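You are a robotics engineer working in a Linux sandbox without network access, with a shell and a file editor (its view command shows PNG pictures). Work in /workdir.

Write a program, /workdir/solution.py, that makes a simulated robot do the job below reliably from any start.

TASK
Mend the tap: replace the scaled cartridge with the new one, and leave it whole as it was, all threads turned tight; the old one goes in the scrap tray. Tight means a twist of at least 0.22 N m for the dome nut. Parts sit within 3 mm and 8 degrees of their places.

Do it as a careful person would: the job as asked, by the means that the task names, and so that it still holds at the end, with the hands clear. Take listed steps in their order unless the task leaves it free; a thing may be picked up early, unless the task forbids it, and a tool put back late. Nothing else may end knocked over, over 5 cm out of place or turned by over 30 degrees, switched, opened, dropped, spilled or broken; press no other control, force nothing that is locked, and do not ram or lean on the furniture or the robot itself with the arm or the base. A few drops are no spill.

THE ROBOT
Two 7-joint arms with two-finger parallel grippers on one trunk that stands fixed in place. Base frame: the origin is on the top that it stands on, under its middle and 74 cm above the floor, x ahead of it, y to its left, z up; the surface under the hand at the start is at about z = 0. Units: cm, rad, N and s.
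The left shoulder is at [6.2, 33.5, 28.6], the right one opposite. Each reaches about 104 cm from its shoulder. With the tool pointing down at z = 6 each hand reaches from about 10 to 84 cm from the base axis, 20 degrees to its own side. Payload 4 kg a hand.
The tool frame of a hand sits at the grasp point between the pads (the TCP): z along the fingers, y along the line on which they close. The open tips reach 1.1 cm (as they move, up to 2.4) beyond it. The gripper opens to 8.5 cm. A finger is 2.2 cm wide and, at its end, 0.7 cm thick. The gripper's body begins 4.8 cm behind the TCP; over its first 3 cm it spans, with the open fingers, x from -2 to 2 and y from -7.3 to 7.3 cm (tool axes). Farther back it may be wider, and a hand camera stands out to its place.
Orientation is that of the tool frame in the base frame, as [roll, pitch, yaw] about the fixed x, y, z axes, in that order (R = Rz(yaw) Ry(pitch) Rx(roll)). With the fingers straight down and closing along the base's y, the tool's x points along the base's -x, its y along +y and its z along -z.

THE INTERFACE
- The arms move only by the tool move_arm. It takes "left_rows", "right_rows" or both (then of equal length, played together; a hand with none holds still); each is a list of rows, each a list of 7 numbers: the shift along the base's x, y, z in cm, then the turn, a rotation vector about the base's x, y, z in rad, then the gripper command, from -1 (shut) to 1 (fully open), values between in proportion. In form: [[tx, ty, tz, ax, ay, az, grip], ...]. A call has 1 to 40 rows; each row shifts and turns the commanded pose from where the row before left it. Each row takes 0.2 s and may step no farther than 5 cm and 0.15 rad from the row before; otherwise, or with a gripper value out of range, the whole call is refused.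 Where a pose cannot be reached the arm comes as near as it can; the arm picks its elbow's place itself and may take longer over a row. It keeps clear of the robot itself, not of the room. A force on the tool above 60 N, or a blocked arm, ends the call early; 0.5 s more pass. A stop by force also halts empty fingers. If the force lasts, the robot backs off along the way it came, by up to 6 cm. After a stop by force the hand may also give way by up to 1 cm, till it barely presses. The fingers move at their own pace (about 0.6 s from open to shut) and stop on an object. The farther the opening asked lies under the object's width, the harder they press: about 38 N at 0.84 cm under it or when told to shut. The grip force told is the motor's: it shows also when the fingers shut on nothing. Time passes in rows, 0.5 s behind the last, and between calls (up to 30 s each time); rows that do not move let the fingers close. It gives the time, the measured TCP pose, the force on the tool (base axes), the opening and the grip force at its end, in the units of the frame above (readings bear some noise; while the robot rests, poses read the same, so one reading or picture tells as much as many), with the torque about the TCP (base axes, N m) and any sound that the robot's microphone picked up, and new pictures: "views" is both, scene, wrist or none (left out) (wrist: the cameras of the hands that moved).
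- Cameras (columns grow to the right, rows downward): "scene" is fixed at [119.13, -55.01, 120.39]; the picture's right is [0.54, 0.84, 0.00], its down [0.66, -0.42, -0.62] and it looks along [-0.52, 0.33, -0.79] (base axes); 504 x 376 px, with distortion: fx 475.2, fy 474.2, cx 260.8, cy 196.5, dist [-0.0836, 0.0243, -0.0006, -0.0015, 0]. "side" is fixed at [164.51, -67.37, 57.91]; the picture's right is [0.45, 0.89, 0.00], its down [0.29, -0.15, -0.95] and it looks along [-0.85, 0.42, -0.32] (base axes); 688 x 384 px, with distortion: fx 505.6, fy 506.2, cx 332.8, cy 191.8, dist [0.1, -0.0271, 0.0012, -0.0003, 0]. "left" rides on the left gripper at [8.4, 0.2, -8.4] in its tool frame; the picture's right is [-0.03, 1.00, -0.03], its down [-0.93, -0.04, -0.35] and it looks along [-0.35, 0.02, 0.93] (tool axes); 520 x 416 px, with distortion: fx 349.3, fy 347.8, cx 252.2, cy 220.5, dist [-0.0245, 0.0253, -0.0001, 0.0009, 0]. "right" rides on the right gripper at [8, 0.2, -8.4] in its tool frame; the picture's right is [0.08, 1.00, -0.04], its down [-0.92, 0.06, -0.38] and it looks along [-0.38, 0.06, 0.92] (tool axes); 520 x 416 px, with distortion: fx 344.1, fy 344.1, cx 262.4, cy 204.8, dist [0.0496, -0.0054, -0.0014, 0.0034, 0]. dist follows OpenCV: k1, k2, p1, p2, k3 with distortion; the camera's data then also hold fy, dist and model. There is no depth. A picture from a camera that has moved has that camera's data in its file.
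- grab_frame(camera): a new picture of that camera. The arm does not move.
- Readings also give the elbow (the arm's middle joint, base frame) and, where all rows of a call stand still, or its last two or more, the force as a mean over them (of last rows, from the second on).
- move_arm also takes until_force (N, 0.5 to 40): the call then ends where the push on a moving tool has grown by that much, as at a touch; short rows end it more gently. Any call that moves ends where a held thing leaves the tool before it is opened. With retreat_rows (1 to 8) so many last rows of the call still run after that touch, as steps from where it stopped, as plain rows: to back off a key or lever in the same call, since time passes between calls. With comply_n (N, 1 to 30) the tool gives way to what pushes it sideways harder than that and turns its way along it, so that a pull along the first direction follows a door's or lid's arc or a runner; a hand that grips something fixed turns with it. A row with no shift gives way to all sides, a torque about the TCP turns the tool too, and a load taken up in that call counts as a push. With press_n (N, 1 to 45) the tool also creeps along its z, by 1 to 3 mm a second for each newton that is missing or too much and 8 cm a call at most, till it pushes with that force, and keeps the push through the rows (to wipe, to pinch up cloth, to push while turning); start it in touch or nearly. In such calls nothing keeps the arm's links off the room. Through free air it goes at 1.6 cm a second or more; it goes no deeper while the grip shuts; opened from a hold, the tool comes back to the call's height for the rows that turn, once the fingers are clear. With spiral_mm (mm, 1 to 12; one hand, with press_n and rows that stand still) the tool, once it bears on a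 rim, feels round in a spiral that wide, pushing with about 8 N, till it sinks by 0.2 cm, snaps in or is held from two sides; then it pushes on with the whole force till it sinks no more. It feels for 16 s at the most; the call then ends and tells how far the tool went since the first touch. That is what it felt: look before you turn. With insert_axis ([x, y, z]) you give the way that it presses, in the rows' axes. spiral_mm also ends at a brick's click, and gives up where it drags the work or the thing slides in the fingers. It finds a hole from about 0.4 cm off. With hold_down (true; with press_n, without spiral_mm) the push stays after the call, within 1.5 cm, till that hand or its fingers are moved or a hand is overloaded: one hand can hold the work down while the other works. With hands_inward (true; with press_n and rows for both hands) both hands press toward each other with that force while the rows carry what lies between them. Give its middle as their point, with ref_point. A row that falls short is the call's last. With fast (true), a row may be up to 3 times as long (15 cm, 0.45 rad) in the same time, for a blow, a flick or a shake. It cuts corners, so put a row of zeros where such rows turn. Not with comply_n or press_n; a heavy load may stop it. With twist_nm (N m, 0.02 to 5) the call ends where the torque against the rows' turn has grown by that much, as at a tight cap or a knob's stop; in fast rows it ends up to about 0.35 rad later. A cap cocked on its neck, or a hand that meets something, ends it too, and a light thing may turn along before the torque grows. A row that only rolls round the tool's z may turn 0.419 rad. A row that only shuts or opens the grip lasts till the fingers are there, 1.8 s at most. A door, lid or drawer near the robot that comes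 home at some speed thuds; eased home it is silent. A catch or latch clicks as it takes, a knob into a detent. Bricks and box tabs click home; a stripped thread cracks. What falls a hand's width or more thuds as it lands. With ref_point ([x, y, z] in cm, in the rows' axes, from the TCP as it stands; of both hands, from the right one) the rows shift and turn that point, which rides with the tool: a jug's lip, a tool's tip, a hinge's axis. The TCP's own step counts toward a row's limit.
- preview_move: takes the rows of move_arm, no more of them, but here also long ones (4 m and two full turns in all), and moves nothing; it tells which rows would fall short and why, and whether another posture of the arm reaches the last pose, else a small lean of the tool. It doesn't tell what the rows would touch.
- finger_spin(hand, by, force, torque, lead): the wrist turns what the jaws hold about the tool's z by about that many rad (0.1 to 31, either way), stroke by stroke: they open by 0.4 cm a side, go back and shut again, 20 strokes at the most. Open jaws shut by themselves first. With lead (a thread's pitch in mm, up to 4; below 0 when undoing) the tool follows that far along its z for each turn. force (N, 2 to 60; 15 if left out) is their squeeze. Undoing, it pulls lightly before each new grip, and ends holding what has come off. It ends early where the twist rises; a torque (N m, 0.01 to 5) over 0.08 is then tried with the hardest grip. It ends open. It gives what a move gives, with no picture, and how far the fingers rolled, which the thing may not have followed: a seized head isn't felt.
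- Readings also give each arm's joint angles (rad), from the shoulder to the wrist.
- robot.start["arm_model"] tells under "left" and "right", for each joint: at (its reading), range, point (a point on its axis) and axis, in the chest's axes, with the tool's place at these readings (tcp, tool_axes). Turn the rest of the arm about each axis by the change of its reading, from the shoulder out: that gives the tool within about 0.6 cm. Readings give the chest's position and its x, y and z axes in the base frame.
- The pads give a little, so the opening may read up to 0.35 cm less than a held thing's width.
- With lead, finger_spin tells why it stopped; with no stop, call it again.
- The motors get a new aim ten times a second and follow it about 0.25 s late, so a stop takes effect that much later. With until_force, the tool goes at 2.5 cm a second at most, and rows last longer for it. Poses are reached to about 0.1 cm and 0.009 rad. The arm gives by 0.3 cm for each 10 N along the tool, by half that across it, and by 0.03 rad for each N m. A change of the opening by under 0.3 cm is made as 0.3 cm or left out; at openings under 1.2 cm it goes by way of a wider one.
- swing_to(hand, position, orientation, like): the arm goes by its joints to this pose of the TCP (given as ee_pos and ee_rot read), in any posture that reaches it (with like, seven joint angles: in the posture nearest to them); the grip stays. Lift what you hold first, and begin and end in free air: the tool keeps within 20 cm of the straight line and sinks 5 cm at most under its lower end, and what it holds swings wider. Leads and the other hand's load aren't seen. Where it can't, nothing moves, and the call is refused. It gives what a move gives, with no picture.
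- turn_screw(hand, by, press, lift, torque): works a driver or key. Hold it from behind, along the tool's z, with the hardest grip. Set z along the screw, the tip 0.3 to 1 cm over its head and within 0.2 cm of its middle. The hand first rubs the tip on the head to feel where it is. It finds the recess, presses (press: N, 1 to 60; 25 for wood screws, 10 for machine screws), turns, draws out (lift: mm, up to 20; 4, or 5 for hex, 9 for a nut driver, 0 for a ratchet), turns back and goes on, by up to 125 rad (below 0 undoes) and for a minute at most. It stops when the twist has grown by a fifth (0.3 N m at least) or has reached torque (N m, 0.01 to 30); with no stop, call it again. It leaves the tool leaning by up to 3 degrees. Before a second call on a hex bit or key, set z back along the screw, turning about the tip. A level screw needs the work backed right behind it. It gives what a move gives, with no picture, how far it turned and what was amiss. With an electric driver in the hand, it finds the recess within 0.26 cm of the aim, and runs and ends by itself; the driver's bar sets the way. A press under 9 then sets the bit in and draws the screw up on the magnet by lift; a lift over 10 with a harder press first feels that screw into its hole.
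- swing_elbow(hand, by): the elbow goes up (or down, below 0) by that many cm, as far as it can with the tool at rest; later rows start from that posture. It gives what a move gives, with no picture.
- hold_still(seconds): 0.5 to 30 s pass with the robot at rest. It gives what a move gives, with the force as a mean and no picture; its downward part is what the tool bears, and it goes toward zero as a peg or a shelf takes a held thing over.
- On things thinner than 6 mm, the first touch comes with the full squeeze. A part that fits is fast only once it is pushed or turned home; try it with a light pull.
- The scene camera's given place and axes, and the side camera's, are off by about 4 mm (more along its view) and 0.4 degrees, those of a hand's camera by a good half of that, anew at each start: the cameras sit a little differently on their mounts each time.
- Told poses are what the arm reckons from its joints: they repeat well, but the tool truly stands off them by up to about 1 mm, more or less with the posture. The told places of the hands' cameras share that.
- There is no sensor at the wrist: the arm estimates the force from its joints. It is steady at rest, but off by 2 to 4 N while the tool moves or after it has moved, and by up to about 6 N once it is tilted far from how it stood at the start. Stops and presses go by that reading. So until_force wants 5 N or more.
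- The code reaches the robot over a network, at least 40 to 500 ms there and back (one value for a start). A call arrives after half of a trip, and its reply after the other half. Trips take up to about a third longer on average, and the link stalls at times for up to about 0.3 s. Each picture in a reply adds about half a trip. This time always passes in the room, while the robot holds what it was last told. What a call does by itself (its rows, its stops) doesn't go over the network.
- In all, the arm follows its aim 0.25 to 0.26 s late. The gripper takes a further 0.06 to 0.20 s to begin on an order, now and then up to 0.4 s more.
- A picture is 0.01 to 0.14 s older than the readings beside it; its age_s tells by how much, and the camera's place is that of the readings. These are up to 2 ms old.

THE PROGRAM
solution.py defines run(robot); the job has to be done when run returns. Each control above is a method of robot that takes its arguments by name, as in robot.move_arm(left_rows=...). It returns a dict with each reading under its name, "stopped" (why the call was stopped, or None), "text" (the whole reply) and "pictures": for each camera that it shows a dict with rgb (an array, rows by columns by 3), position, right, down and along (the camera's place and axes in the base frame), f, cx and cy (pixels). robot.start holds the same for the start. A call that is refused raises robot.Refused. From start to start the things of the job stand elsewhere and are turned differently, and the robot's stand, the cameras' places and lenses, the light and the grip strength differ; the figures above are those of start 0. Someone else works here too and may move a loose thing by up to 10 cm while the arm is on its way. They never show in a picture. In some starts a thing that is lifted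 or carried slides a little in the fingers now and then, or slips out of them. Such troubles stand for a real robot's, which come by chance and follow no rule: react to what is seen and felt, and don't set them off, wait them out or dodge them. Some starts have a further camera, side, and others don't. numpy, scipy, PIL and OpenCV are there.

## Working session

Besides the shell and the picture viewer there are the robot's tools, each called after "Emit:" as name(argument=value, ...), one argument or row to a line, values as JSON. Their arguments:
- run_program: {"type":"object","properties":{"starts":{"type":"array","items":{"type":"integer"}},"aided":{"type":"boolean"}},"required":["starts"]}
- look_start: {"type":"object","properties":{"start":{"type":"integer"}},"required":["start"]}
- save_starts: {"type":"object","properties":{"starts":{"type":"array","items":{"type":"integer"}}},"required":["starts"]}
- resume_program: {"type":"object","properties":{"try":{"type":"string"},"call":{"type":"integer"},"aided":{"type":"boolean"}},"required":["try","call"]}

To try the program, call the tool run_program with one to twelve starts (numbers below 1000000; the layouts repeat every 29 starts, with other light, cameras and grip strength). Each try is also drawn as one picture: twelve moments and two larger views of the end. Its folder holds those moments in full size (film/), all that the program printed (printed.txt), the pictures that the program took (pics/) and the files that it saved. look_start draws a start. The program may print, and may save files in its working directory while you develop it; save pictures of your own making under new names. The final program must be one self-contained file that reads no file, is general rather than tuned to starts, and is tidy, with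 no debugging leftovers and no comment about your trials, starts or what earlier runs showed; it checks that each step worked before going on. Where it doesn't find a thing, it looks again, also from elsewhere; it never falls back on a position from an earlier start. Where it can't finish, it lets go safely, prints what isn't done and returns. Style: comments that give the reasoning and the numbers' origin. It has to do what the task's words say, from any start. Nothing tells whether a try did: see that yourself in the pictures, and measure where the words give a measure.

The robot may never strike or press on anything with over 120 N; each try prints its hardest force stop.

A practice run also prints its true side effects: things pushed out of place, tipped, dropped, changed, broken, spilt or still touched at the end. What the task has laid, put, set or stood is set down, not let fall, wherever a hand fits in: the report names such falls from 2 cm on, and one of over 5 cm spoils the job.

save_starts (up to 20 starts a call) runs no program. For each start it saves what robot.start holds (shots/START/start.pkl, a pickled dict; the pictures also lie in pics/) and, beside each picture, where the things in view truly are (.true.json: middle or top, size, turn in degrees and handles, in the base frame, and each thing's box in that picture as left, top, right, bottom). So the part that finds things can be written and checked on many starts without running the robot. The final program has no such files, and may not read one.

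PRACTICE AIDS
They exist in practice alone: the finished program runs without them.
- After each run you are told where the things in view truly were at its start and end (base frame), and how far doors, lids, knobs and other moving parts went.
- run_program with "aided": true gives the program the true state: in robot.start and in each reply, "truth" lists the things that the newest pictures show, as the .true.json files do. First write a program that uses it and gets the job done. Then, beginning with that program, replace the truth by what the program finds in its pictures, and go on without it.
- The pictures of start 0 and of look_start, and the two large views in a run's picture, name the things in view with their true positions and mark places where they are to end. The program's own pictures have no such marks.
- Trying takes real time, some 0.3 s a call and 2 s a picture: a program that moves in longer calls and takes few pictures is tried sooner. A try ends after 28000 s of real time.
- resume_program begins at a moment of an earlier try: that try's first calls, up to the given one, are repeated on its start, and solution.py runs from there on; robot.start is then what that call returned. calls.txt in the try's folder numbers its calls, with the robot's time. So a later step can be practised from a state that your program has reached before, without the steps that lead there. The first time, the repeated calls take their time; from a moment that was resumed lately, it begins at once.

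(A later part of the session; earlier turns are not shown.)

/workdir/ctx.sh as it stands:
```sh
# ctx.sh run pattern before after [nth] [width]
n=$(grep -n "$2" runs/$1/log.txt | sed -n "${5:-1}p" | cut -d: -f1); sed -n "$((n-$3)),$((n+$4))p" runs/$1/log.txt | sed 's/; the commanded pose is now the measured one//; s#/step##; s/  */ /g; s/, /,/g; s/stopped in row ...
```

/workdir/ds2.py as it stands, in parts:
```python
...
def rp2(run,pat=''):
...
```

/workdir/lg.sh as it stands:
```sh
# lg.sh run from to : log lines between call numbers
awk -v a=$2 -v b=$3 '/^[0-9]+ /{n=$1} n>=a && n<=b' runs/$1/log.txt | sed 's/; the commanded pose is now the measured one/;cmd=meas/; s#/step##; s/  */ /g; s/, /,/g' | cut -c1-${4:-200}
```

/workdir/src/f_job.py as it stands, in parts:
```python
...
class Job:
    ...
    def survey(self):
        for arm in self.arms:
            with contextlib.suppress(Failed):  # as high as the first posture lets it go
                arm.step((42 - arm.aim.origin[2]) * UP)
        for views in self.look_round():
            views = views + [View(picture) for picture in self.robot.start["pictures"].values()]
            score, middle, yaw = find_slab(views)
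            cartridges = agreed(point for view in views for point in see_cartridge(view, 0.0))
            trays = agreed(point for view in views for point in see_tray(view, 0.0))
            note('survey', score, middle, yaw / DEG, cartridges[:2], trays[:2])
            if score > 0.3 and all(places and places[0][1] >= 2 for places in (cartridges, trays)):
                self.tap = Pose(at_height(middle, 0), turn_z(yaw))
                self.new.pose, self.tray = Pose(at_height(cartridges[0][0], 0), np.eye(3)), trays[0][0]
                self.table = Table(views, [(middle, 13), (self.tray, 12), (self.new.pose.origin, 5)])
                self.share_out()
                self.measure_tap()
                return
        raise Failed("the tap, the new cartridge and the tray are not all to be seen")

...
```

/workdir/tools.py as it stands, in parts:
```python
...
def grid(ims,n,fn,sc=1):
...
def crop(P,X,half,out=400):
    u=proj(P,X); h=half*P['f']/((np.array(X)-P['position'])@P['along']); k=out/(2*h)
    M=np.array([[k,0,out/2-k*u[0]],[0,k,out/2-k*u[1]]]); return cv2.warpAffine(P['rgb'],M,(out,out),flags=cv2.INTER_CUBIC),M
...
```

```bash
cd /workdir; grep -h "## tighten" runs/033_*/log.txt; grep "## tap" runs/033_start21/log.txt | cut -c1-80 | tail -12; grep -n "PIC.*body" runs/033_start21/log.txt | sed 's/|.*//' | cut -c1-110 | tail -6; grep "fit_nut/screw_on/step.*twist_nm\|screw_on/tighten\|## do up\|## holding" runs/033_start21/log.txt | tail -32 | sed 's/; the commanded pose is now the measured one//; s#/step##; s/  */ /g; s/, /,/g; s/stopped in row/STOP/; s/([a-z]* hand): //; s/the torque grew by the amount asked/twist/; s/{.*}//' | cut -c1-170
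```

```text
## tighten 0.05 [0.32, 0.32, 0.25, 0.38, 0.94, 0.16, 0.58]
## tighten 0.1 [0.2, 0.17, 1.02, 0.89]
## tighten 0.1 [0.08, 0.06, 0.22, 0.0, 0.66, 0.01, 0.68, 0.5, 0.4, 0.46]
## tighten 0.12 [0.84, -0.18, 0.23, 1.25]
## tighten -0.15 [0.82, 0.76, 0.4, 0.9]
## tighten weak -0.14 [0.71, -0.46, -0.29, 0.86, 0.17, 0.93]
## tighten 0.1 [0.38, 0.98, 0.91, 0.43]
## tap 0.93 moved [-0.01, 0.01, 0.0] err [-0.05, -0.05, 0.09] -0.7
## tap 1.02 moved [-0.01, 0.06, 0.0] err [-0.06, 0.01, 0.09] -0.3
## tap 1.05 moved [-0.01, 0.02, 0.0] err [-0.07, 0.03, 0.09] -0.3
## tap 1.07 moved [-0.0, -0.0, 0.0] err [-0.07, 0.03, 0.09] -0.3
## tap 0.99 moved [0.04, -0.03, 0.0] err [-0.03, -0.0, 0.09] -0.4
## tap 1.0 moved [0.01, -0.01, 0.0] err [-0.02, -0.01, 0.09] -0.4
## tap 0.9 moved [-0.04, 0.02, 0.0] err [-0.05, 0.01, 0.09] -0.5
## tap 1.06 moved [0.0, -0.04, 0.0] err [-0.05, -0.03, 0.09] -0.4
## tap 1.08 moved [0.03, -0.0, 0.0] err [-0.02, -0.03, 0.09] -0.5
## tap 1.08 moved [-0.04, 0.06, 0.0] err [-0.05, 0.03, 0.09] -0.4
## tap 0.92 moved [-0.01, -0.0, 0.0] err [-0.06, 0.03, 0.09] -0.3
## tap 0.94 moved [0.03, -0.02, 0.0] err [-0.03, 0.01, 0.09] -0.3
4:4 PIC 000_survey-look_round body [30.4, -15.6, 5.0] y86.0 t0 
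257:213 PIC 025_recover-over_tap-check_tap body [27.9, -17.7, 5.0] y118.0 t0 
## holding [1.6,-0.4,33.9]
444 839.5 fit_nut/screw_on l [28.81,-19.49,12.59] roll -26.2 F [-0.1,0.2,3.7] T 0.12 w 5.33 g 72 [0.9,0.8,-0.5,1.3,0.4,1.1,-1.0]  
## do up 1 [0.05,-0.17,-0.01]
## holding [1.6,-0.3,34.1]
451 852.8 fit_nut/screw_on l [28.93,-19.51,12.47] roll -26.4 F [1.7,-3.4,0.2] T 0.24 w 5.25 g 71 [1.1,0.8,-0.1,1.3,0.1,1.1,-0.7]  
## do up 2 [0.17,-0.19,-0.13]
## holding [1.5,-0.3,34.1]
457 864.8 fit_nut/screw_on l [28.94,-19.53,12.45] roll -26.5 F [1.7,-3.4,0.5] T 0.22 w 5.29 g 71 [1.1,0.8,-0.1,1.3,0.1,1.1,-0.7]  
## do up 3 [0.18,-0.21,-0.15]
## holding [1.5,-0.3,34.2]
464 880.0 fit_nut/screw_on l [28.93,-19.53,12.39] roll -26.4 F [2.0,-2.9,0.2] T 0.31 w 5.33 g 71 [1.1,0.8,-0.1,1.3,0.1,1.1,-0.8]  
## do up 4 [0.17,-0.21,-0.21]
## holding [1.5,-0.2,34.0]
470 891.9 fit_nut/screw_on l [28.91,-19.54,12.36] roll -26.6 F [1.7,-4.1,-0.3] T 0.17 w 5.25 g 71 [1.1,0.8,-0.1,1.3,0.1,1.1,-0.7]  
## do up 5 [0.15,-0.22,-0.24]
## holding [1.5,0.1,33.6]
476 903.8 fit_nut/screw_on l [28.94,-19.52,12.24] roll -26.7 F [1.8,-1.8,-0.2] T 0.01 w 5.29 g 71 [1.1,0.8,-0.1,1.3,0.1,1.1,-0.7]  
## do up 6 [0.18,-0.2,-0.36]
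## holding [1.5,-1.1,35.5]
483 916.2 fit_nut/screw_on l [28.91,-19.52,12.21] roll -26.8 F [1.8,-3.9,0.7] T -0.05 w 5.33 g 72 [1.1,0.8,-0.1,1.3,0.1,1.1,-0.7]  
## do up 7 [0.15,-0.2,-0.39]
## holding [1.5,0.0,34.0]
489 931.9 fit_nut/screw_on l [28.93,-19.54,12.15] roll -26.5 F [3.5,-3.7,5.3] T 0.12 w 5.22 g 71 [1.1,0.8,-0.1,1.3,0.1,1.1,-0.8]  
## do up 8 [0.17,-0.22,-0.45]
## holding [1.5,-0.5,34.5]
495 942.0 fit_nut/screw_on l [28.8,-19.29,12.11] roll 78.1 F [-4.6,2.4,0.0] T -0.16 w 5.29 g 71 [1.3,0.8,0.4,1.3,-0.3,1.1,-2.3]  ['STOP 5 twist']
## do up 9 [0.04,0.03,-0.49]
## holding [1.6,0.1,34.1]
500 947.6 screw_on/tighten l [28.76,-19.33,12.17] roll 91.9 F [1.4,-0.5,-2.2] T 0.96 w 5.25 g 70 
501 948.5 screw_on/tighten l [28.77,-19.33,12.16] roll 90.8 F [-0.8,0.3,-1.2] T -0.06 w 5.25 g 71 
502 949.4 screw_on/tighten l [28.77,-19.33,12.16] roll 88.9 F [0.1,0.2,-0.3] T 0.35 w 5.25 g 71 
503 950.2 screw_on/tighten l [28.78,-19.33,12.14] roll 86.4 F [1.6,-0.2,-2.5] T 1.37 w 5.25 g 71 
```

```bash
cd /workdir && sh lg.sh 033_start21 112 216 150 | grep -v "swing\|jaws\|regrip_nut/move\|raise_elbow" | sed 's/\[[-0-9.]*,[-0-9.]*,[-0-9.]*,[-0-9.,]*\]//' | head -60
```

```text
112 220.6 take/move l [30.2,-17.66,15.13] roll 135.4 F [-0.3,0.4,-2.0] T 0.34 w 6.62 g 0 
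113 223.8 feel/move l [30.26,-17.59,11.97] roll 135.4 F [1.9,0.0,0.1] T 0.15 w 6.62 g 0 {'until_force': 7} 
115 230.0 remove/unscrew l [30.28,-17.68,12.01] roll -104.3 F [3.2,-3.2,-1.4] T 0.22 w 5.25 g 71  
## undo 1 0.03
121 240.6 regrip_nut/grip l [30.19,-17.52,11.96] roll 135.4 F [2.7,2.1,-0.4] T -0.01 w 5.33 g 71 
## holding [-0.5,-1.4,32.5]
122 244.2 remove/unscrew l [30.25,-17.75,11.99] roll -104.5 F [0.4,-4.7,-1.0] T -0.02 w 5.33 g 71  
## undo 2 0.03
## holding [-0.4,-1.9,33.5]
127 255.4 remove/unscrew l [30.26,-17.69,12.07] roll -104.5 F [1.7,-6.4,-2.8] T 0.17 w 5.25 g 71  
## undo 3 0.07
## holding [-0.2,-2.1,34.3]
132 266.5 remove/unscrew l [30.26,-17.72,12.15] roll -104.5 F [2.4,-3.9,-1.4] T -0.1 w 5.29 g 71  
## undo 4 0.03
137 274.9 regrip_nut/grip l [30.19,-17.57,12.13] roll 135.3 F [0.3,0.4,-2.8] T 0.12 w 5.33 g 72 
## holding [-0.3,-1.9,33.6]
138 278.5 remove/unscrew l [30.27,-17.71,12.19] roll -104.3 F [3.3,-6.6,-7.4] T 0.12 w 5.33 g 72  
## undo 5 0.06
## holding [-0.3,-2.0,33.5]
143 289.5 remove/unscrew l [30.26,-17.73,12.31] roll -104.6 F [2.8,-6.1,-8.0] T 0.01 w 5.25 g 71  
## undo 6 0.08
## holding [-0.3,-1.9,33.6]
148 300.7 remove/unscrew l [30.24,-17.74,12.28] roll -104.3 F [1.7,-5.1,-6.5] T -0.12 w 5.29 g 72  
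## undo 7 0.06
153 308.9 regrip_nut/grip l [30.22,-17.56,12.29] roll 135.5 F [2.2,-2.4,-0.3] T 0.08 w 5.33 g 71 
## holding [-0.2,-1.9,33.6]
154 312.5 remove/unscrew l [30.21,-17.62,12.7] roll -104.2 F [2.2,-3.9,-2.5] T 0.11 w 5.33 g 71  
## undo 8 0.41
155 314.0 feel/move l [30.28,-17.49,13.68] roll -104.3 F [-0.7,0.2,-3.3] T 0.05 w 5.33 g 70 {'until_force': 7} 
156 316.1 take_off/remove l [30.22,-17.52,17.67] roll -104.4 F [0.0,0.7,-2.3] T 0.04 w 1.66 g 3 ['stopped in row 8 (left hand): the held thing left th
## TROUBLE take the dome nut off the left arm was stopped: stopped in row 8 (left hand): the held thing left the tool;cmd=meas
157 316.9 let_go/move l [30.22,-17.54,17.67] roll -104.4 F [0.1,0.3,-2.0] T 0.04 w 0.0 g 38 
158 318.0 rise/move l [30.2,-17.5,20.66] roll -104.4 F [1.1,0.8,-2.9] T 0.08 w 0.0 g 39 
159 319.4 let_tap_go/move r [32.93,-22.88,5.36] roll -63.0 F [-0.3,1.4,0.4] T -0.08 w 0.0 g 58 
160 321.6 let_tap_go/move r [36.32,-29.92,15.61] roll -63.2 F [0.4,1.0,1.5] T 0.08 w 0.0 g 57 
161 324.1 let_tap_go/move r [36.4,-29.93,32.75] roll -63.2 F [-0.2,-0.3,0.5] T -0.06 w 0.0 g 58 
165 331.7 over_tap/travel l [30.23,-17.48,20.5] roll 42.3 F [1.3,0.8,-1.5] T 0.16 w 0.0 g 39  
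168 PIC 021_recover-over_tap-check_tap dome nut [30.3,-17.6,11.4] y38.0 t0 | scaled cartridge [30.3,-17.4,11.2] y86.0 t1
## tap 0.81 moved [-0.05,0.02,0.0] err [-0.06,-0.02,0.09] -0.1
170 338.7 gauge/move l [30.23,-17.61,20.61] roll 32.4 F [-1.0,0.6,-2.7] T 0.1 w 2.89 g 0 
171 344.2 feel/move l [30.2,-17.55,15.28] roll 32.4 F [0.7,-0.3,-0.3] T 0.11 w 2.89 g 0 {'until_force': 7} 
## gauge dome nut 0.53
172 345.6 rise/move l [30.23,-17.63,20.61] roll 32.4 F [0.8,1.1,-4.7] T 0.04 w 2.89 g 0 
174 PIC 022_remove-over_tap-check_tap 
## tap 1.07 moved [0.13,-0.02,0.0] err [0.07,-0.04,0.09] 0.1
176 348.6 gauge/move l [30.33,-17.59,20.62] roll 32.4 F [0.5,0.9,-4.2] T 0.05 w 2.89 g 0 
177 353.9 feel/move l [30.36,-17.65,15.3] roll 32.4 F [0.5,1.8,-0.1] T -0.03 w 2.89 g 0 {'until_force': 7} 
## gauge dome nut 0.55
178 355.4 rise/move l [30.37,-17.57,20.63] roll 32.4 F [0.0,-0.3,-2.2] T 0.07 w 2.89 g 0 
## hold 210 0 0.12 
180 357.8 hold_tap/travel r [21.99,-60.7,40.01] roll -96.0 F [1.5,1.1,1.4] T -0.05 w 0.0 g 57 
183 363.9 hold_tap/move r [36.37,-29.86,15.84] roll -63.6 F [0.0,0.7,1.4] T 0.18 w 0.0 g 57 
185 PIC 023_remove-hold_tap-check_tap 
## tap 1.05 moved [-0.02,0.01,0.0] err [0.06,-0.03,0.09] 0.1
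186 370.9 feel/move r [32.81,-22.78,5.57] roll -63.6 F [0.7,0.3,1.1] T 0.29 w 0.0 g 58 {'until_force': 12} 
187 372.8 feel/move r [32.87,-22.82,4.88] roll -63.6 F [1.6,0.4,1.2] T 0.26 w 0.0 g 57 {'until_force': 7} 
## touch [-0.01,-0.01,0.18]
188 374.1 hold_tap/bear r [32.87,-22.83,4.86] roll -63.5 F [1.6,-1.2,16.6] T 0.25 w 0.0 g 62 
189 375.2 hold_tap/bear r [32.88,-22.85,4.84] roll -63.5 F [-0.9,-2.0,29.0] T 0.16 w 0.0 g 62 
190 376.1 remove/hold_tap r [32.89,-22.85,4.84] roll -63.4 F [-0.9,-2.3,31.5] T 0.15 w 0.0 g 62 {'press_n': 35} 
```

```bash
cd /workdir && sh lg.sh 033_start21 195 217 200 | sed 's/\[[-0-9.]*,[-0-9.]*,[-0-9.]*,[-0-9.,]*\]//'; echo; sh ctx.sh 033_start18 "jaws shut to 4.5" 22 0 1 150 | sed 's/\[[-0-9.]*,[-0-9.]*,[-0-9.]*,[-0-9.,]*\]//'
```

```text
195 387.7 over_tap/travel/swing l [30.33,-17.57,20.57] roll 135.4 F [0.6,0.8,-1.6] T 0.22 w 6.7 g 0  
196 PIC 024_remove-over_tap-check_tap 
## tap 1.09 moved [-0.06,0.03,0.0] err [-0.0,-0.01,0.09] 0.1
197 389.6 take/move l [30.25,-17.6,15.57] roll 135.4 F [0.2,0.7,-2.2] T 0.1 w 6.7 g 0 
198 392.9 feel/move l [30.28,-17.54,12.44] roll 135.4 F [0.4,0.8,-1.3] T 0.0 w 6.7 g 0 {'until_force': 7} 
199 394.6 grip/jaws l [30.24,-17.58,12.47] roll 135.6 F [0.7,0.2,-1.8] T 0.0 w 5.29 g 71 
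200 398.6 remove/unscrew l [30.16,-16.01,12.65] roll -106.3 F [2.4,7.5,0.6] T 0.08 w 0.0 g 57  ['stopped in row 15 (left hand): the held thing left the tool;cmd=meas']
## TROUBLE take the dome nut off the left arm was stopped: stopped in row 15 (left hand): the held thing left the tool;cmd=meas
201 399.4 let_go/move l [30.16,-16.02,12.65] roll -106.2 F [3.1,7.1,-2.1] T 0.05 w 0.0 g 57 
202 401.3 rise/move l [29.97,-16.52,20.58] roll -106.8 F [-0.1,2.3,-3.3] T 0.08 w 0.0 g 58 
203 402.7 let_tap_go/move r [32.94,-22.84,5.43] roll -63.6 F [0.7,0.1,-0.7] T 0.07 w 0.0 g 57 
204 404.8 let_tap_go/move r [36.38,-29.86,15.67] roll -63.8 F [1.1,1.4,-0.1] T 0.23 w 0.0 g 58 
205 407.2 let_tap_go/move r [36.34,-29.93,32.84] roll -63.9 F [0.9,0.6,0.6] T 0.18 w 0.0 g 57 
206 409.0 let_tap_go/travel/swing r [32.76,-46.41,40.05] roll -58.7 F [2.0,0.2,0.4] T 0.26 w 0.0 g 58  
207 411.0 let_tap_go/travel/swing r [22.01,-60.75,39.99] roll -60.1 F [1.4,0.3,1.5] T 0.03 w 0.0 g 58  
208 412.3 let_go/travel/swing r [22.04,-60.73,39.98] roll -60.1 F [1.4,0.4,1.5] T 0.03 w 0.0 g 58  
209 413.6 over_tap/travel/raise_elbow l [30.02,-16.57,20.54] roll -106.8 F [0.8,0.8,-1.4] T 0.19 w 0.0 g 57  ['left hand out of reach,approached as far as the arm can: ro
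210 416.7 over_tap/travel l [29.99,-16.53,20.53] roll 41.2 F [-0.3,0.4,-2.7] T 0.13 w 0.0 g 58  
211 419.9 over_tap/travel/swing l [29.93,-15.08,21.35] roll 37.9 F [0.2,0.9,-3.2] T 0.03 w 0.0 g 58  
212 421.1 over_tap/travel/swing l [30.25,-17.59,20.54] roll 32.5 F [0.8,0.7,-1.2] T 0.09 w 0.0 g 57  
213 PIC 025_recover-over_tap-check_tap body [27.9,-17.7,5.0] y118.0 t0 | dome nut [28.8,-19.4,11.4] y26.0 t0 | tap lever [13.4,-13.4,0.5] y-1.0 t0 | scaled cartridge [28.7,-19.3,11.2] y118.0 t1
## tap 0.88 moved [-1.46,-1.88,0.0] err [-0.04,-0.02,0.09] -0.5
214 424.5 gauge/jaws l [30.24,-17.57,20.57] roll 32.5 F [0.4,0.5,-0.6] T 0.08 w 2.89 g 0 
215 425.6 gauge/move l [28.79,-19.5,20.59] roll 32.6 F [1.5,-0.2,-2.4] T 0.13 w 2.89 g 0 
216 431.2 feel/move l [28.79,-19.45,15.27] roll 32.6 F [-1.5,0.4,-0.7] T 0.25 w 2.89 g 1 {'until_force': 7} 
## gauge dome nut 0.52
217 432.7 rise/move l [28.82,-19.5,20.65] roll 32.5 F [-0.5,-0.5,-2.0] T -0.04 w 2.89 g 0 

## do up 6 [0.19,-0.21,-0.31]
398 776.2 regrip_nut/move l [29.18,-0.44,13.34] roll -15.4 F [0.8,-1.1,-1.7] T 0.07 w 5.36 g 37 
399 777.4 regrip_nut/jaws l [29.18,-0.45,13.35] roll -15.4 F [0.3,-0.5,-1.3] T 0.0 w 6.24 g 0 
400 781.2 regrip_nut/move l [28.97,-0.2,13.38] roll 104.9 F [0.7,-1.5,-0.4] T 0.05 w 6.24 g 0  
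401 783.4 grip/jaws l [28.98,-0.22,13.38] roll 104.6 F [1.1,-1.9,-0.4] T 0.04 w 5.28 g 37 
## holding [1.0,-2.8,34.1]
402 784.5 fit_nut/screw_on l [28.98,-0.22,13.38] roll 104.6 F [0.2,-0.4,6.0] T 0.04 w 5.28 g 36 
403 788.2 fit_nut/screw_on l [29.2,-0.45,13.3] roll -15.5 F [3.8,-2.7,4.2] T 0.07 w 5.28 g 36  {'twist_nm': 0.5} 
## do up 7 [0.22,-0.22,-0.35]
404 789.2 regrip_nut/move l [29.2,-0.45,13.3] roll -15.5 F [1.7,-2.0,-0.7] T 0.01 w 5.28 g 36 
405 790.6 regrip_nut/jaws l [29.2,-0.45,13.31] roll -15.5 F [1.6,-2.4,-1.1] T 0.05 w 6.28 g 0 
406 792.2 screw_on/regrip_nut/raise_elbow l [29.2,-0.45,13.31] roll -15.5 F [0.9,-3.7,0.1] T -0.04 w 6.28 g 0  ['left h
407 796.0 regrip_nut/move l [29.01,-0.23,13.26] roll 104.5 F [0.6,-0.5,-0.7] T 0.17 w 6.28 g 0  
408 797.7 grip/jaws l [28.99,-0.22,13.31] roll 104.6 F [1.8,-0.9,-0.8] T 0.17 w 5.36 g 36 
## holding [1.1,-2.7,34.3]
409 798.7 fit_nut/screw_on l [28.99,-0.22,13.31] roll 104.6 F [0.4,1.2,8.1] T 0.15 w 5.36 g 36 
410 805.5 fit_nut/screw_on l [29.18,-0.41,13.58] roll -15.1 F [1.7,1.0,12.8] T 0.04 w 4.96 g 24  {'twist_nm': 0.5} 
## do up 8 [0.2,-0.18,-0.07]
411 806.5 regrip_nut/move l [29.2,-0.41,14.18] roll -15.2 F [-1.9,2.8,12.8] T -0.01 w 4.24 g 32 
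412 808.3 regrip_nut/jaws l [29.21,-0.43,14.25] roll -15.2 F [-1.5,-0.3,-0.7] T 0.03 w 6.2 g 0 
413 812.2 regrip_nut/move l [29.02,-0.27,13.22] roll 104.6 F [0.4,-1.8,-1.9] T 0.2 w 6.2 g 0  
414 814.2 grip/jaws l [29.01,-0.33,14.01] roll 104.7 F [-3.0,0.0,15.3] T -0.04 w 4.48 g 33 
## TROUBLE tighten the dome nut the jaws shut to 4.5 cm,which is not the dome nut
```

```bash
cd /workdir && F='s/np.float64//g; s/array//g; s/  */ /g; s/, /,/g; s/ out .*//; s/## //; s/new cartridge/new/; s/the left arm was stopped: //'; for s in 1 23; do echo == $s; grep "## \(search\|retrieve\|TROUBLE\|DROP\|drag\)" runs/033_start$s/log.txt | sed "$F" | cut -c1-100; done; for s in 1 13; do grep -B2 "does not reach" runs/033_start$s/log.txt | sed 's#/step##; s/  */ /g; s/, /,/g' | cut -c1-330; done; grep "left the tool" runs/033_start1/log.txt | grep -v "##" | cut -c1-100
```

```text
== 1
TROUBLE the right arm was stopped: stopped in row 1 (left hand): the held thing left the tool; the c
search ((0.36),([ 9.3,10.7,-0.9]),106,2) MISS 0.3 true [8.6,13.7,0.5] y107.0 t0
TROUBLE stopped in row 4 (left hand): the held thing left the tool; the commanded pose is now the me
search ((0.3),([14.4,1.5,1.4]),-74,176) MISS 0.2 true [15.3,-1.4,0.5] y-75.0 t180
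search ((0.3),([14.4,1.6,1.4]),-74,176) MISS 0.2 true [15.3,-1.4,0.5] y-75.0 t180
search ((0.29),([14.4,1.5,1.4]),-74,176) MISS 0.2 true [15.3,-1.4,0.5] y-75.0 t180
search ((0.31),([14.4,1.5,1.4]),-75,176) MISS 0.2 true [15.3,-1.4,0.5] y-75.0 t180
search ((0.29),([14.5,1.6,1.7]),-74,178) MISS 0.1 true [15.3,-1.4,0.5] y-75.0 t180
search ((0.3),([14.5,1.5,1.4]),-74,176) MISS 0.2 true [15.3,-1.4,0.5] y-75.0 t180
search ((0.3),([14.4,1.5,1.2]),-74,175) MISS 0.3 true [15.3,-1.4,0.5] y-75.0 t180
search ((0.29),([14.5,1.5,1.4]),-74,176) MISS 0.1 true [15.3,-1.4,0.5] y-75.0 t180
search ((0.3),([14.5,1.6,1.4]),-74,176) MISS 0.1 true [15.3,-1.4,0.5] y-75.0 t180
search ((0.14),([10.6,35.4,1.3]),-44,94) MISS 35.7 true [15.3,-1.4,0.5] y-75.0 t180
retrieve lever width 3.64 lean 18.0 spin 0.0
search ((0.42),([ 24.6,-19.3,1.6]),-39,177) MISS 0.2 true [26.8,-21.3,0.5] y-41.0 t180
retrieve lever width 3.64 lean 45.0 spin 90.0
search ((0.38),([ 24.5,-21.4,1.2]),110,92) MISS 0.5 true [22.3,-18.9,0.9] y109.0 t90
retrieve lever width 3.64 lean 0.0 spin 47.0
TROUBLE stopped (left hand): the held thing left the tool; the commanded pose is now the measured on
search ((0.42),([ 21. ,-26.4,1.4]),-51,178) MISS 0.3 true [22.8,-28.8,0.5] y-51.0 t180
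search ((0.4),([ 21. ,-26.4,1.6]),-50,178) MISS 0.1 true [22.8,-28.8,0.5] y-51.0 t180
retrieve lever width 3.64 lean 45.0 spin 90.0
TROUBLE the left arm does not reach where it should
== 23
DROP dome nut None
search ((0.41),([9.9,7.2,2.4]),0,174) 
search ((0.43),([9.9,7.2,2.4]),0,174) 
retrieve dome nut width 4.86 lean 45.0 spin 90.0
search ((0.63),([38.6,45.4,2.1]),20,90) MISS 0.1 true [39.2,44.0,2.1] y21.0 t90
retrieve dome nut width 4.86 lean 33.0 spin 48.41
search ((0.6),([37.9,45.2,-0.3]),0,2) MISS 0.1 true [37.9,45.2,1.0] y137.0 t0
DROP dome nut ([-4.5,3.5,4.2],-30,0)
search ((0.31),([21.1,-3.7,5. ]),80,92) MISS 1.0 true [22.3,-4.0,4.0] y55.0 t0
search ((0.36),([22.4,-4. ,2.6]),0,1) MISS 0.0 true [22.3,-4.0,4.0] y55.0 t0
retrieve dome nut width 4.86 lean 18.0 spin 0.0
search ((0.55),([38.7,45.2,-0.4]),1,2) MISS 0.0 true [38.7,45.2,1.0] y-45.0 t0
TROUBLE stopped in row 9 (left hand): the held thing left the tool; the commanded pose is now the me
search ((0.55),([36.3,53.4,-0.4]),-1,2) MISS 0.0 true [36.3,53.5,1.0] y-14.0 t0
DROP dome nut None
search ((0.57),([26.9,13.6,2.5]),-1,176) 
search ((0.54),([26.9,13.6,2.5]),1,177) 
retrieve dome nut width 4.86 lean 45.0 spin 90.0
TROUBLE the jaws shut to 0.0 cm,which is not the dome nut
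search ((0.5),([19.7,17.4,2.4]),0,179) MISS 0.0 true [19.7,17.4,1.0] y-10.0 t180
retrieve dome nut width 4.86 lean 33.0 spin 90.0
search ((0.47),([ 28.7,-12.5,2.2]),-64,88) MISS 0.1 true [27.5,-13.1,2.1] y-64.0 t90
retrieve dome nut width 2.76 lean 0.0 spin 46.34
search ((0.55),([39.4,44.9,-0.4]),1,2) MISS 0.0 true [39.4,45.0,1.0] y53.0 t0
## retrieve lever width 3.64 lean 45.0 spin 90.0 out [-0.0,-0.0,0.0]
544 1559.7 retrieve/travel l [20.96,-26.38,20.91] roll -151.6 F [-1.8,-1.6,1.8] T -0.25 w 8.51 g 0 [0.9,1.2,-1.6,0.9,1.3,1.8,0.8] ['left hand out of reach,approached as far as the arm can: row 4 (row 4: the arm would meet the other arm; short by 0.0 cm and 0.209 rad)']
## TROUBLE the left arm does not reach where it should
335 REFUSED swing_to attempt/recover/fetch/park/travel/swing it found no way there; nothing moved {'position': [66.61,39.52,20.82],'like': [-0.44,1.08,0.0,0.7,-0.72,1.76,-1.09]}
336 823.6 travel/move l [66.75,39.12,20.79] roll 168.4 F [-2.6,-3.9,-2.7] T 0.37 w 3.81 g 89 [-0.6,1.7,-2.6,0.9,1.6,2.0,3.1] ['left hand out of reach,approached as far as the arm can: row 25 (row 25: joint 7 at its end (1 is at the shoulder); short by 0.0 cm and 0.07 rad)']
## TROUBLE the left arm does not reach where it should
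73 141.0 let_tap_go/move/step r [30.54, -4.02, 4.84] roll -52.9 F [-1.5, -3.3, 2.6] T -0.28 w 0.0 g 
130 284.7 rise/move/step l [9.59, 9.71, 14.64] roll -81.5 F [-0.7, -1.1, 0.3] T -0.1 w 0.0 g 62    [
502 1431.0 park/travel/swing l [26.04, -20.14, 20.58] roll 22.7 F [-1.6, -1.9, 1.3] T -0.41 w 0.0 g 
```

```bash
cd /workdir && cat > /tmp/v1.py <<'EOF'
import sys; sys.path.insert(0,'/workdir')
from ds2 import *
ims=[]
for run,name,pat,sel in (('033_start13','tap lever','see_astray',slice(0,3)),('033_start1','tap lever','see_astray',slice(6,9))):
    for d in list(rp2(run,pat))[sel]: ims.append(crop(d['P'],d['TT'][name]['centre'],9,300)[0])
grid(ims,3,'/workdir/v/a.png',1)
EOF
python /tmp/v1.py; F='s/np.float64//g; s/array//g; s/  */ /g; s/, /,/g; s/ out .*//; s/## //; s/new cartridge/new/; s/the left arm was stopped: //'; for s in 13 7; do grep "## \(search\|retrieve\|TROUBLE\|DROP\|drag\)" runs/033_start$s/log.txt | sed "$F" | cut -c1-90 | head -14; done
```

```text
DROP lever ([-4.8,6.8,3.4],95,47)
search ((0.2),([46.4,24.4,4.2]),-179,89) MISS 12.1 true [53.9,17.2,2.8] y-83.0 t47
search ((0.35),([46.8,20.5,4.4]),-175,92) MISS 11.1 true [53.9,17.2,2.8] y-83.0 t47
search ((0.01),([67.4,21.2,1. ]),-15,91) MISS 16.4 true [53.9,17.2,2.8] y-83.0 t47
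search ((0.33),([47.7,20.4,4.4]),-176,90) MISS 10.2 true [53.9,17.2,2.8] y-83.0 t47
TROUBLE the lever is
search ((0.36),([47.8,20.4,4.4]),-176,91) MISS 10.1 true [53.9,17.2,2.8] y-83.0 t47
TROUBLE the lever is
search ((0.38),([47.8,20.4,4.4]),-176,89) MISS 10.1 true [53.9,17.2,2.8] y-83.0 t47
TROUBLE the lever is
DROP new ([-12.2,4.5,1.8],-150,90)
search ((0.55),([59.3,22.6,1.2]),33,90) MISS 0.1 true [61.2,19.9,1.2] y33.0 t90
search ((0.58),([59.2,22.6,1.1]),33,90) MISS 0.1 true [61.2,19.9,1.2] y33.0 t90
retrieve new width 3.28 lean 18.0 spin 0.0
DROP dome nut ([-35.4,-89.1,-71.7],116,127)
search ((0.14),([35.2,34.4,4.6]),25,95) MISS 127.8 true [26.1,134.8,-72.4] y100.0 t127
search ((0.14),([34.7,32.6,2.3]),0,2) MISS 127.7 true [26.1,134.8,-72.4] y100.0 t127
search ((0.16),([44.8,44.7,4.8]),-59,88) MISS 120.5 true [26.1,134.8,-72.4] y100.0 t127
search ((0.27),([35.7,30.9,1.9]),-149,91) MISS 127.0 true [26.1,134.8,-72.4] y100.0 t127
search ((0.1),([13. ,25.3,2.5]),4,125) MISS 133.8 true [26.1,134.8,-72.4] y100.0 t127
search ((0.23),([33.2,33.9,4.8]),-160,93) MISS 126.1 true [26.1,134.8,-72.4] y100.0 t127
search ((0.17),([44.5,38. ,2.2]),0,3) MISS 124.4 true [26.1,134.8,-72.4] y100.0 t127
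search ((0.25),([37.5,37.2,4.7]),21,88) MISS 126.1 true [26.1,134.8,-72.4] y100.0 t127
search ((0.16),([43.3,35.3,1.8]),-151,91) MISS 124.2 true [26.1,134.8,-72.4] y100.0 t127
search ((0.23),([33.2,31.5,1.8]),127,90) MISS 126.7 true [26.1,134.8,-72.4] y100.0 t127
drag dome nut [-0.87,-4.92,0.0] 0.0
TROUBLE the dome nut is not to be felt
search ((0.25),([40.9,38.5,5.2]),0,178) MISS 123.7 true [26.1,134.8,-72.4] y100.0 t127
```

View /workdir/v/a.png

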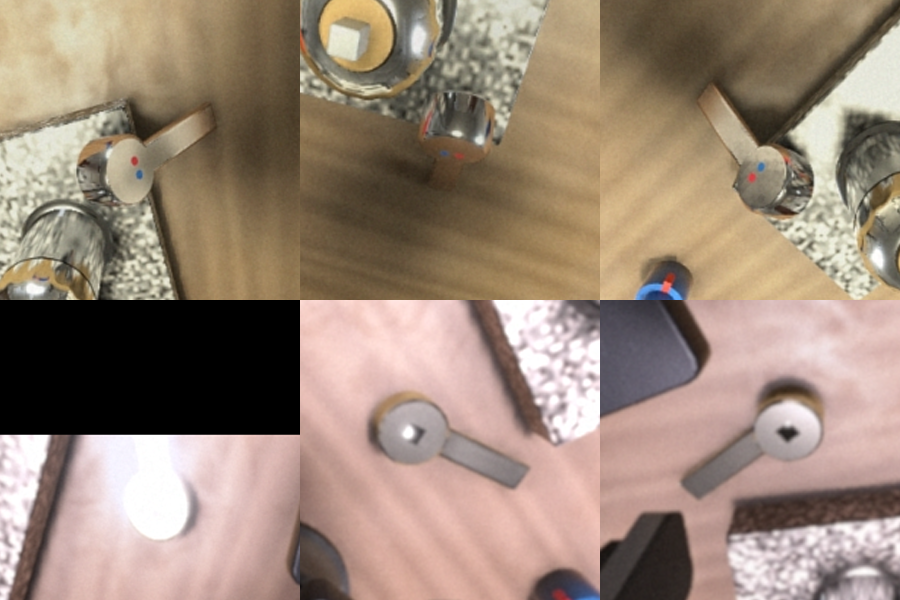

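```bash
cd /workdir && wc -l src/*.py && cat mk.sh && cat src/a_head.py src/s_shape.py
```

```text
    94 src/a_head.py
    58 src/b_view.py
   255 src/c_arm.py
   160 src/d_find.py
    79 src/dev.py
   128 src/e_fit.py
  1096 src/f_job.py
    62 src/s_shape.py
    42 src/x_drop.py
    25 src/x_survey.py
  1999 total
cd /workdir; cat src/a_head.py src/s_shape.py src/b_view.py src/d_find.py src/e_fit.py src/c_arm.py src/f_job.py src/dev.py > solution.py; python -c "import solution"
"""Mend the mixer tap: change its scaled cartridge for the new one."""
import contextlib
import functools
import itertools

import cv2
import numpy as np
from scipy.spatial.distance import cdist
from scipy.spatial.transform import Rotation

UP = np.array([0.0, 0.0, 1.0])
DEG = np.pi / 180


class Failed(Exception):
    """A step did not work; the message says what was seen or felt."""


class OutOfReach(Failed):
    """The arm came only as near to a pose as it could."""


# ---------------------------------------------------------------- geometry

def turn(vector):
    return Rotation.from_rotvec(vector).as_matrix()


def turn_z(angle):
    return turn(angle * UP)


def heading(angle):
    return np.stack([np.cos(angle), np.sin(angle), np.zeros_like(angle)], axis=-1)


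def bearing(vector):
    return np.arctan2(vector[1], vector[0])


def wrap(angle):
    return (angle + np.pi) % (2 * np.pi) - np.pi


def flat_distance(a, b):
    return np.linalg.norm((np.asarray(a) - b)[..., :2], axis=-1)


def at_height(point, z):
    return np.array([point[0], point[1], z])


class Pose:
    """A place with its axes as columns. Called with its own points, it gives base-frame ones."""

    def __init__(self, origin, axes):
        self.origin, self.axes = np.array(origin, float), axes

    def __call__(self, points):
        return self.origin + np.asarray(points) @ self.axes.T

    def __mul__(self, other):
        return Pose(self(other.origin), self.axes @ other.axes)

    def inverse(self):
        return Pose(-self.origin @ self.axes, self.axes.T)

    def moved(self, shift, spin=(0, 0, 0)):
        return Pose(self.origin + shift, turn(spin) @ self.axes)

    @property
    def yaw(self):
        return bearing(self.axes[:, 0])

    @property
    def tilt(self):
        return np.arccos(np.clip(self.axes[2, 2], -1, 1))


def tool_axes(roll, lean=0.0, lean_to=0.0):
    """Fingers down and the camera toward `roll`; then the wrist leans toward `lean_to`."""
    return turn(lean * heading(lean_to + np.pi / 2)) @ turn_z(roll) @ np.diag([1.0, -1.0, -1.0])


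def balls(start, end, radius):
    """A rod as rows of (x, y, z, radius)."""
    count = int(np.linalg.norm(np.subtract(end, start)) / radius) + 2
    return np.c_[np.linspace(start, end, count), np.full(count, radius)]


def gap(first, second):
    """The least distance between two sets of balls."""
    return (cdist(first[:, :3], second[:, :3]) - first[:, 3:] - second[:, 3]).min()


# ---------------------------------------------------------------- the parts

def box(x0, x1, half_width, z0, z1):
    return np.array(list(itertools.product((x0, x1), (-half_width, half_width), (z0, z1))), float)


def lathe(*rings):
    """A round solid from its (radius, height) pairs."""
    return np.vstack([radius * heading(np.arange(0, 360, 9) * DEG) + z * UP for radius, z in rings])


def raised(shape, z):
    return [(piece + z * UP, crisp) for piece, crisp in shape]


LEVER_FOOT, NUT_FOOT, CARTRIDGE_FOOT = 12.8, 9.45, 7.87
SLAB = [(box(-7.0, 10.7, 5.6, 0, 2.8), True), (box(-7.0, 10.7, 5.6, 2.8, 2.8), True),
        (lathe((3.1, 3), (3.1, 3.5)), False),
        (box(0, 10.7, 1.3, 5, 8.5), False), (lathe((2.6, 3), (2.6, 11)), False)]
NECK = [(lathe((2.08, 10.7)), True), (lathe((1.76, 10.7)), True)]
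LEVER = [(lathe((1.82, 0), (1.82, 2.2)), False), (box(0, 7.45, 0.72, 2.33, 2.33), True),
         (lathe((1.63, 2.38)), True),
         (lathe((0.22, 2.38)) + [0.37, 0.38, 0], True), (lathe((0.22, 2.38)) + [0.37, -0.38, 0], True)]
NUT = [(lathe((2.42, 0), (2.42, 1.47), (2.36, 1.9), (1.95, 2.4), (1.52, 2.8)), True),
       (lathe((1.2, 2.8)), True)]
CARTRIDGE = [(lathe((1.64, 0.1), (1.64, 3.2)), True), (lathe((1.64, 3.2)), True),
             (box(1.64, 1.9, 0.27, 2.4, 3.2), True), (box(1.1, 1.9, 0.27, 3.2, 3.2), True),
             (lathe((1.1, 3.2), (1.1, 4.68)), True), (lathe((1.07, 4.7)), True),
             (box(-0.41, 0.41, 0.41, 4.7, 6.32), True), (box(-0.4, 0.4, 0.4, 6.32, 6.32), True)]
WHOLE_TAP = SLAB + [(lathe((2.6, 11), (1.8, 15)), False)] + raised(LEVER, LEVER_FOOT)

# How else each part comes to rest after a fall: its axes then, and what shows of it.
ON_BACK, ON_SIDE, ON_DOME = (turn([tilt * DEG, 0, 0]) for tilt in (180, 90, 127))
LEVER_UNDERSIDE = [(box(0, 7.45, 0.72, 1.85, 1.85), True), LEVER[0], (lathe((1.76, 0)), True),
                   (box(-0.42, 0.42, 0.42, 0, 0), True)]
LEVER_PROFILE = [(box(0, 7.45, 0.68, 1.85, 2.33), True), (lathe((1.8, 0.05), (1.8, 2.25)), True)]
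# On its side the lever rolls on till its tip, 8 degrees down, meets the table.
LEVER_RESTS = [(ON_BACK, LEVER_UNDERSIDE)] + [(turn([0, 8 * DEG, 0]) @ side, LEVER_PROFILE)
                                              for side in (ON_SIDE, ON_SIDE.T)]
NUT_UNDERSIDE = [NUT[0], (lathe((2.42, 0)), True), (lathe((2.1, 0)), True)]
NUT_RESTS = [(ON_BACK, NUT_UNDERSIDE), (ON_SIDE, NUT[:1]), (ON_DOME, NUT_UNDERSIDE)]
CARTRIDGE_RESTS = [(ON_SIDE, [(lathe((0.5, 4.7), (0.5, 6.32)), True), CARTRIDGE[4], CARTRIDGE[0]])]


def standing(shape, scale, spot, axes):
    """The pose in which a shape, turned so, touches the level of a spot with its foot over it."""
    return Pose(spot - scale * min((piece @ axes[2]).min() for piece, _ in shape) * UP, axes)


def finger_tips(width):
    """How far the tips stand beyond the TCP; they swing back as the jaws open."""
    return np.interp(width, [0, 4.9, 7, 8.5], [2.4, 2.2, 1.75, 1.1])


def fingers(width):
    """The two fingers with their links, in the tool's frame."""
    tips = finger_tips(width)
    return [piece + [0, side * (width / 2 + piece[:, 1].max()), tips] for side in (-1, 1)
            for piece in (box(-1.15, 1.15, 0.45, -3.9, 0), box(-1.3, 1.3, 0.9, -3.9, -2),
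                          box(-1.5, 1.5, 1.6, -6, -3.2))]
```

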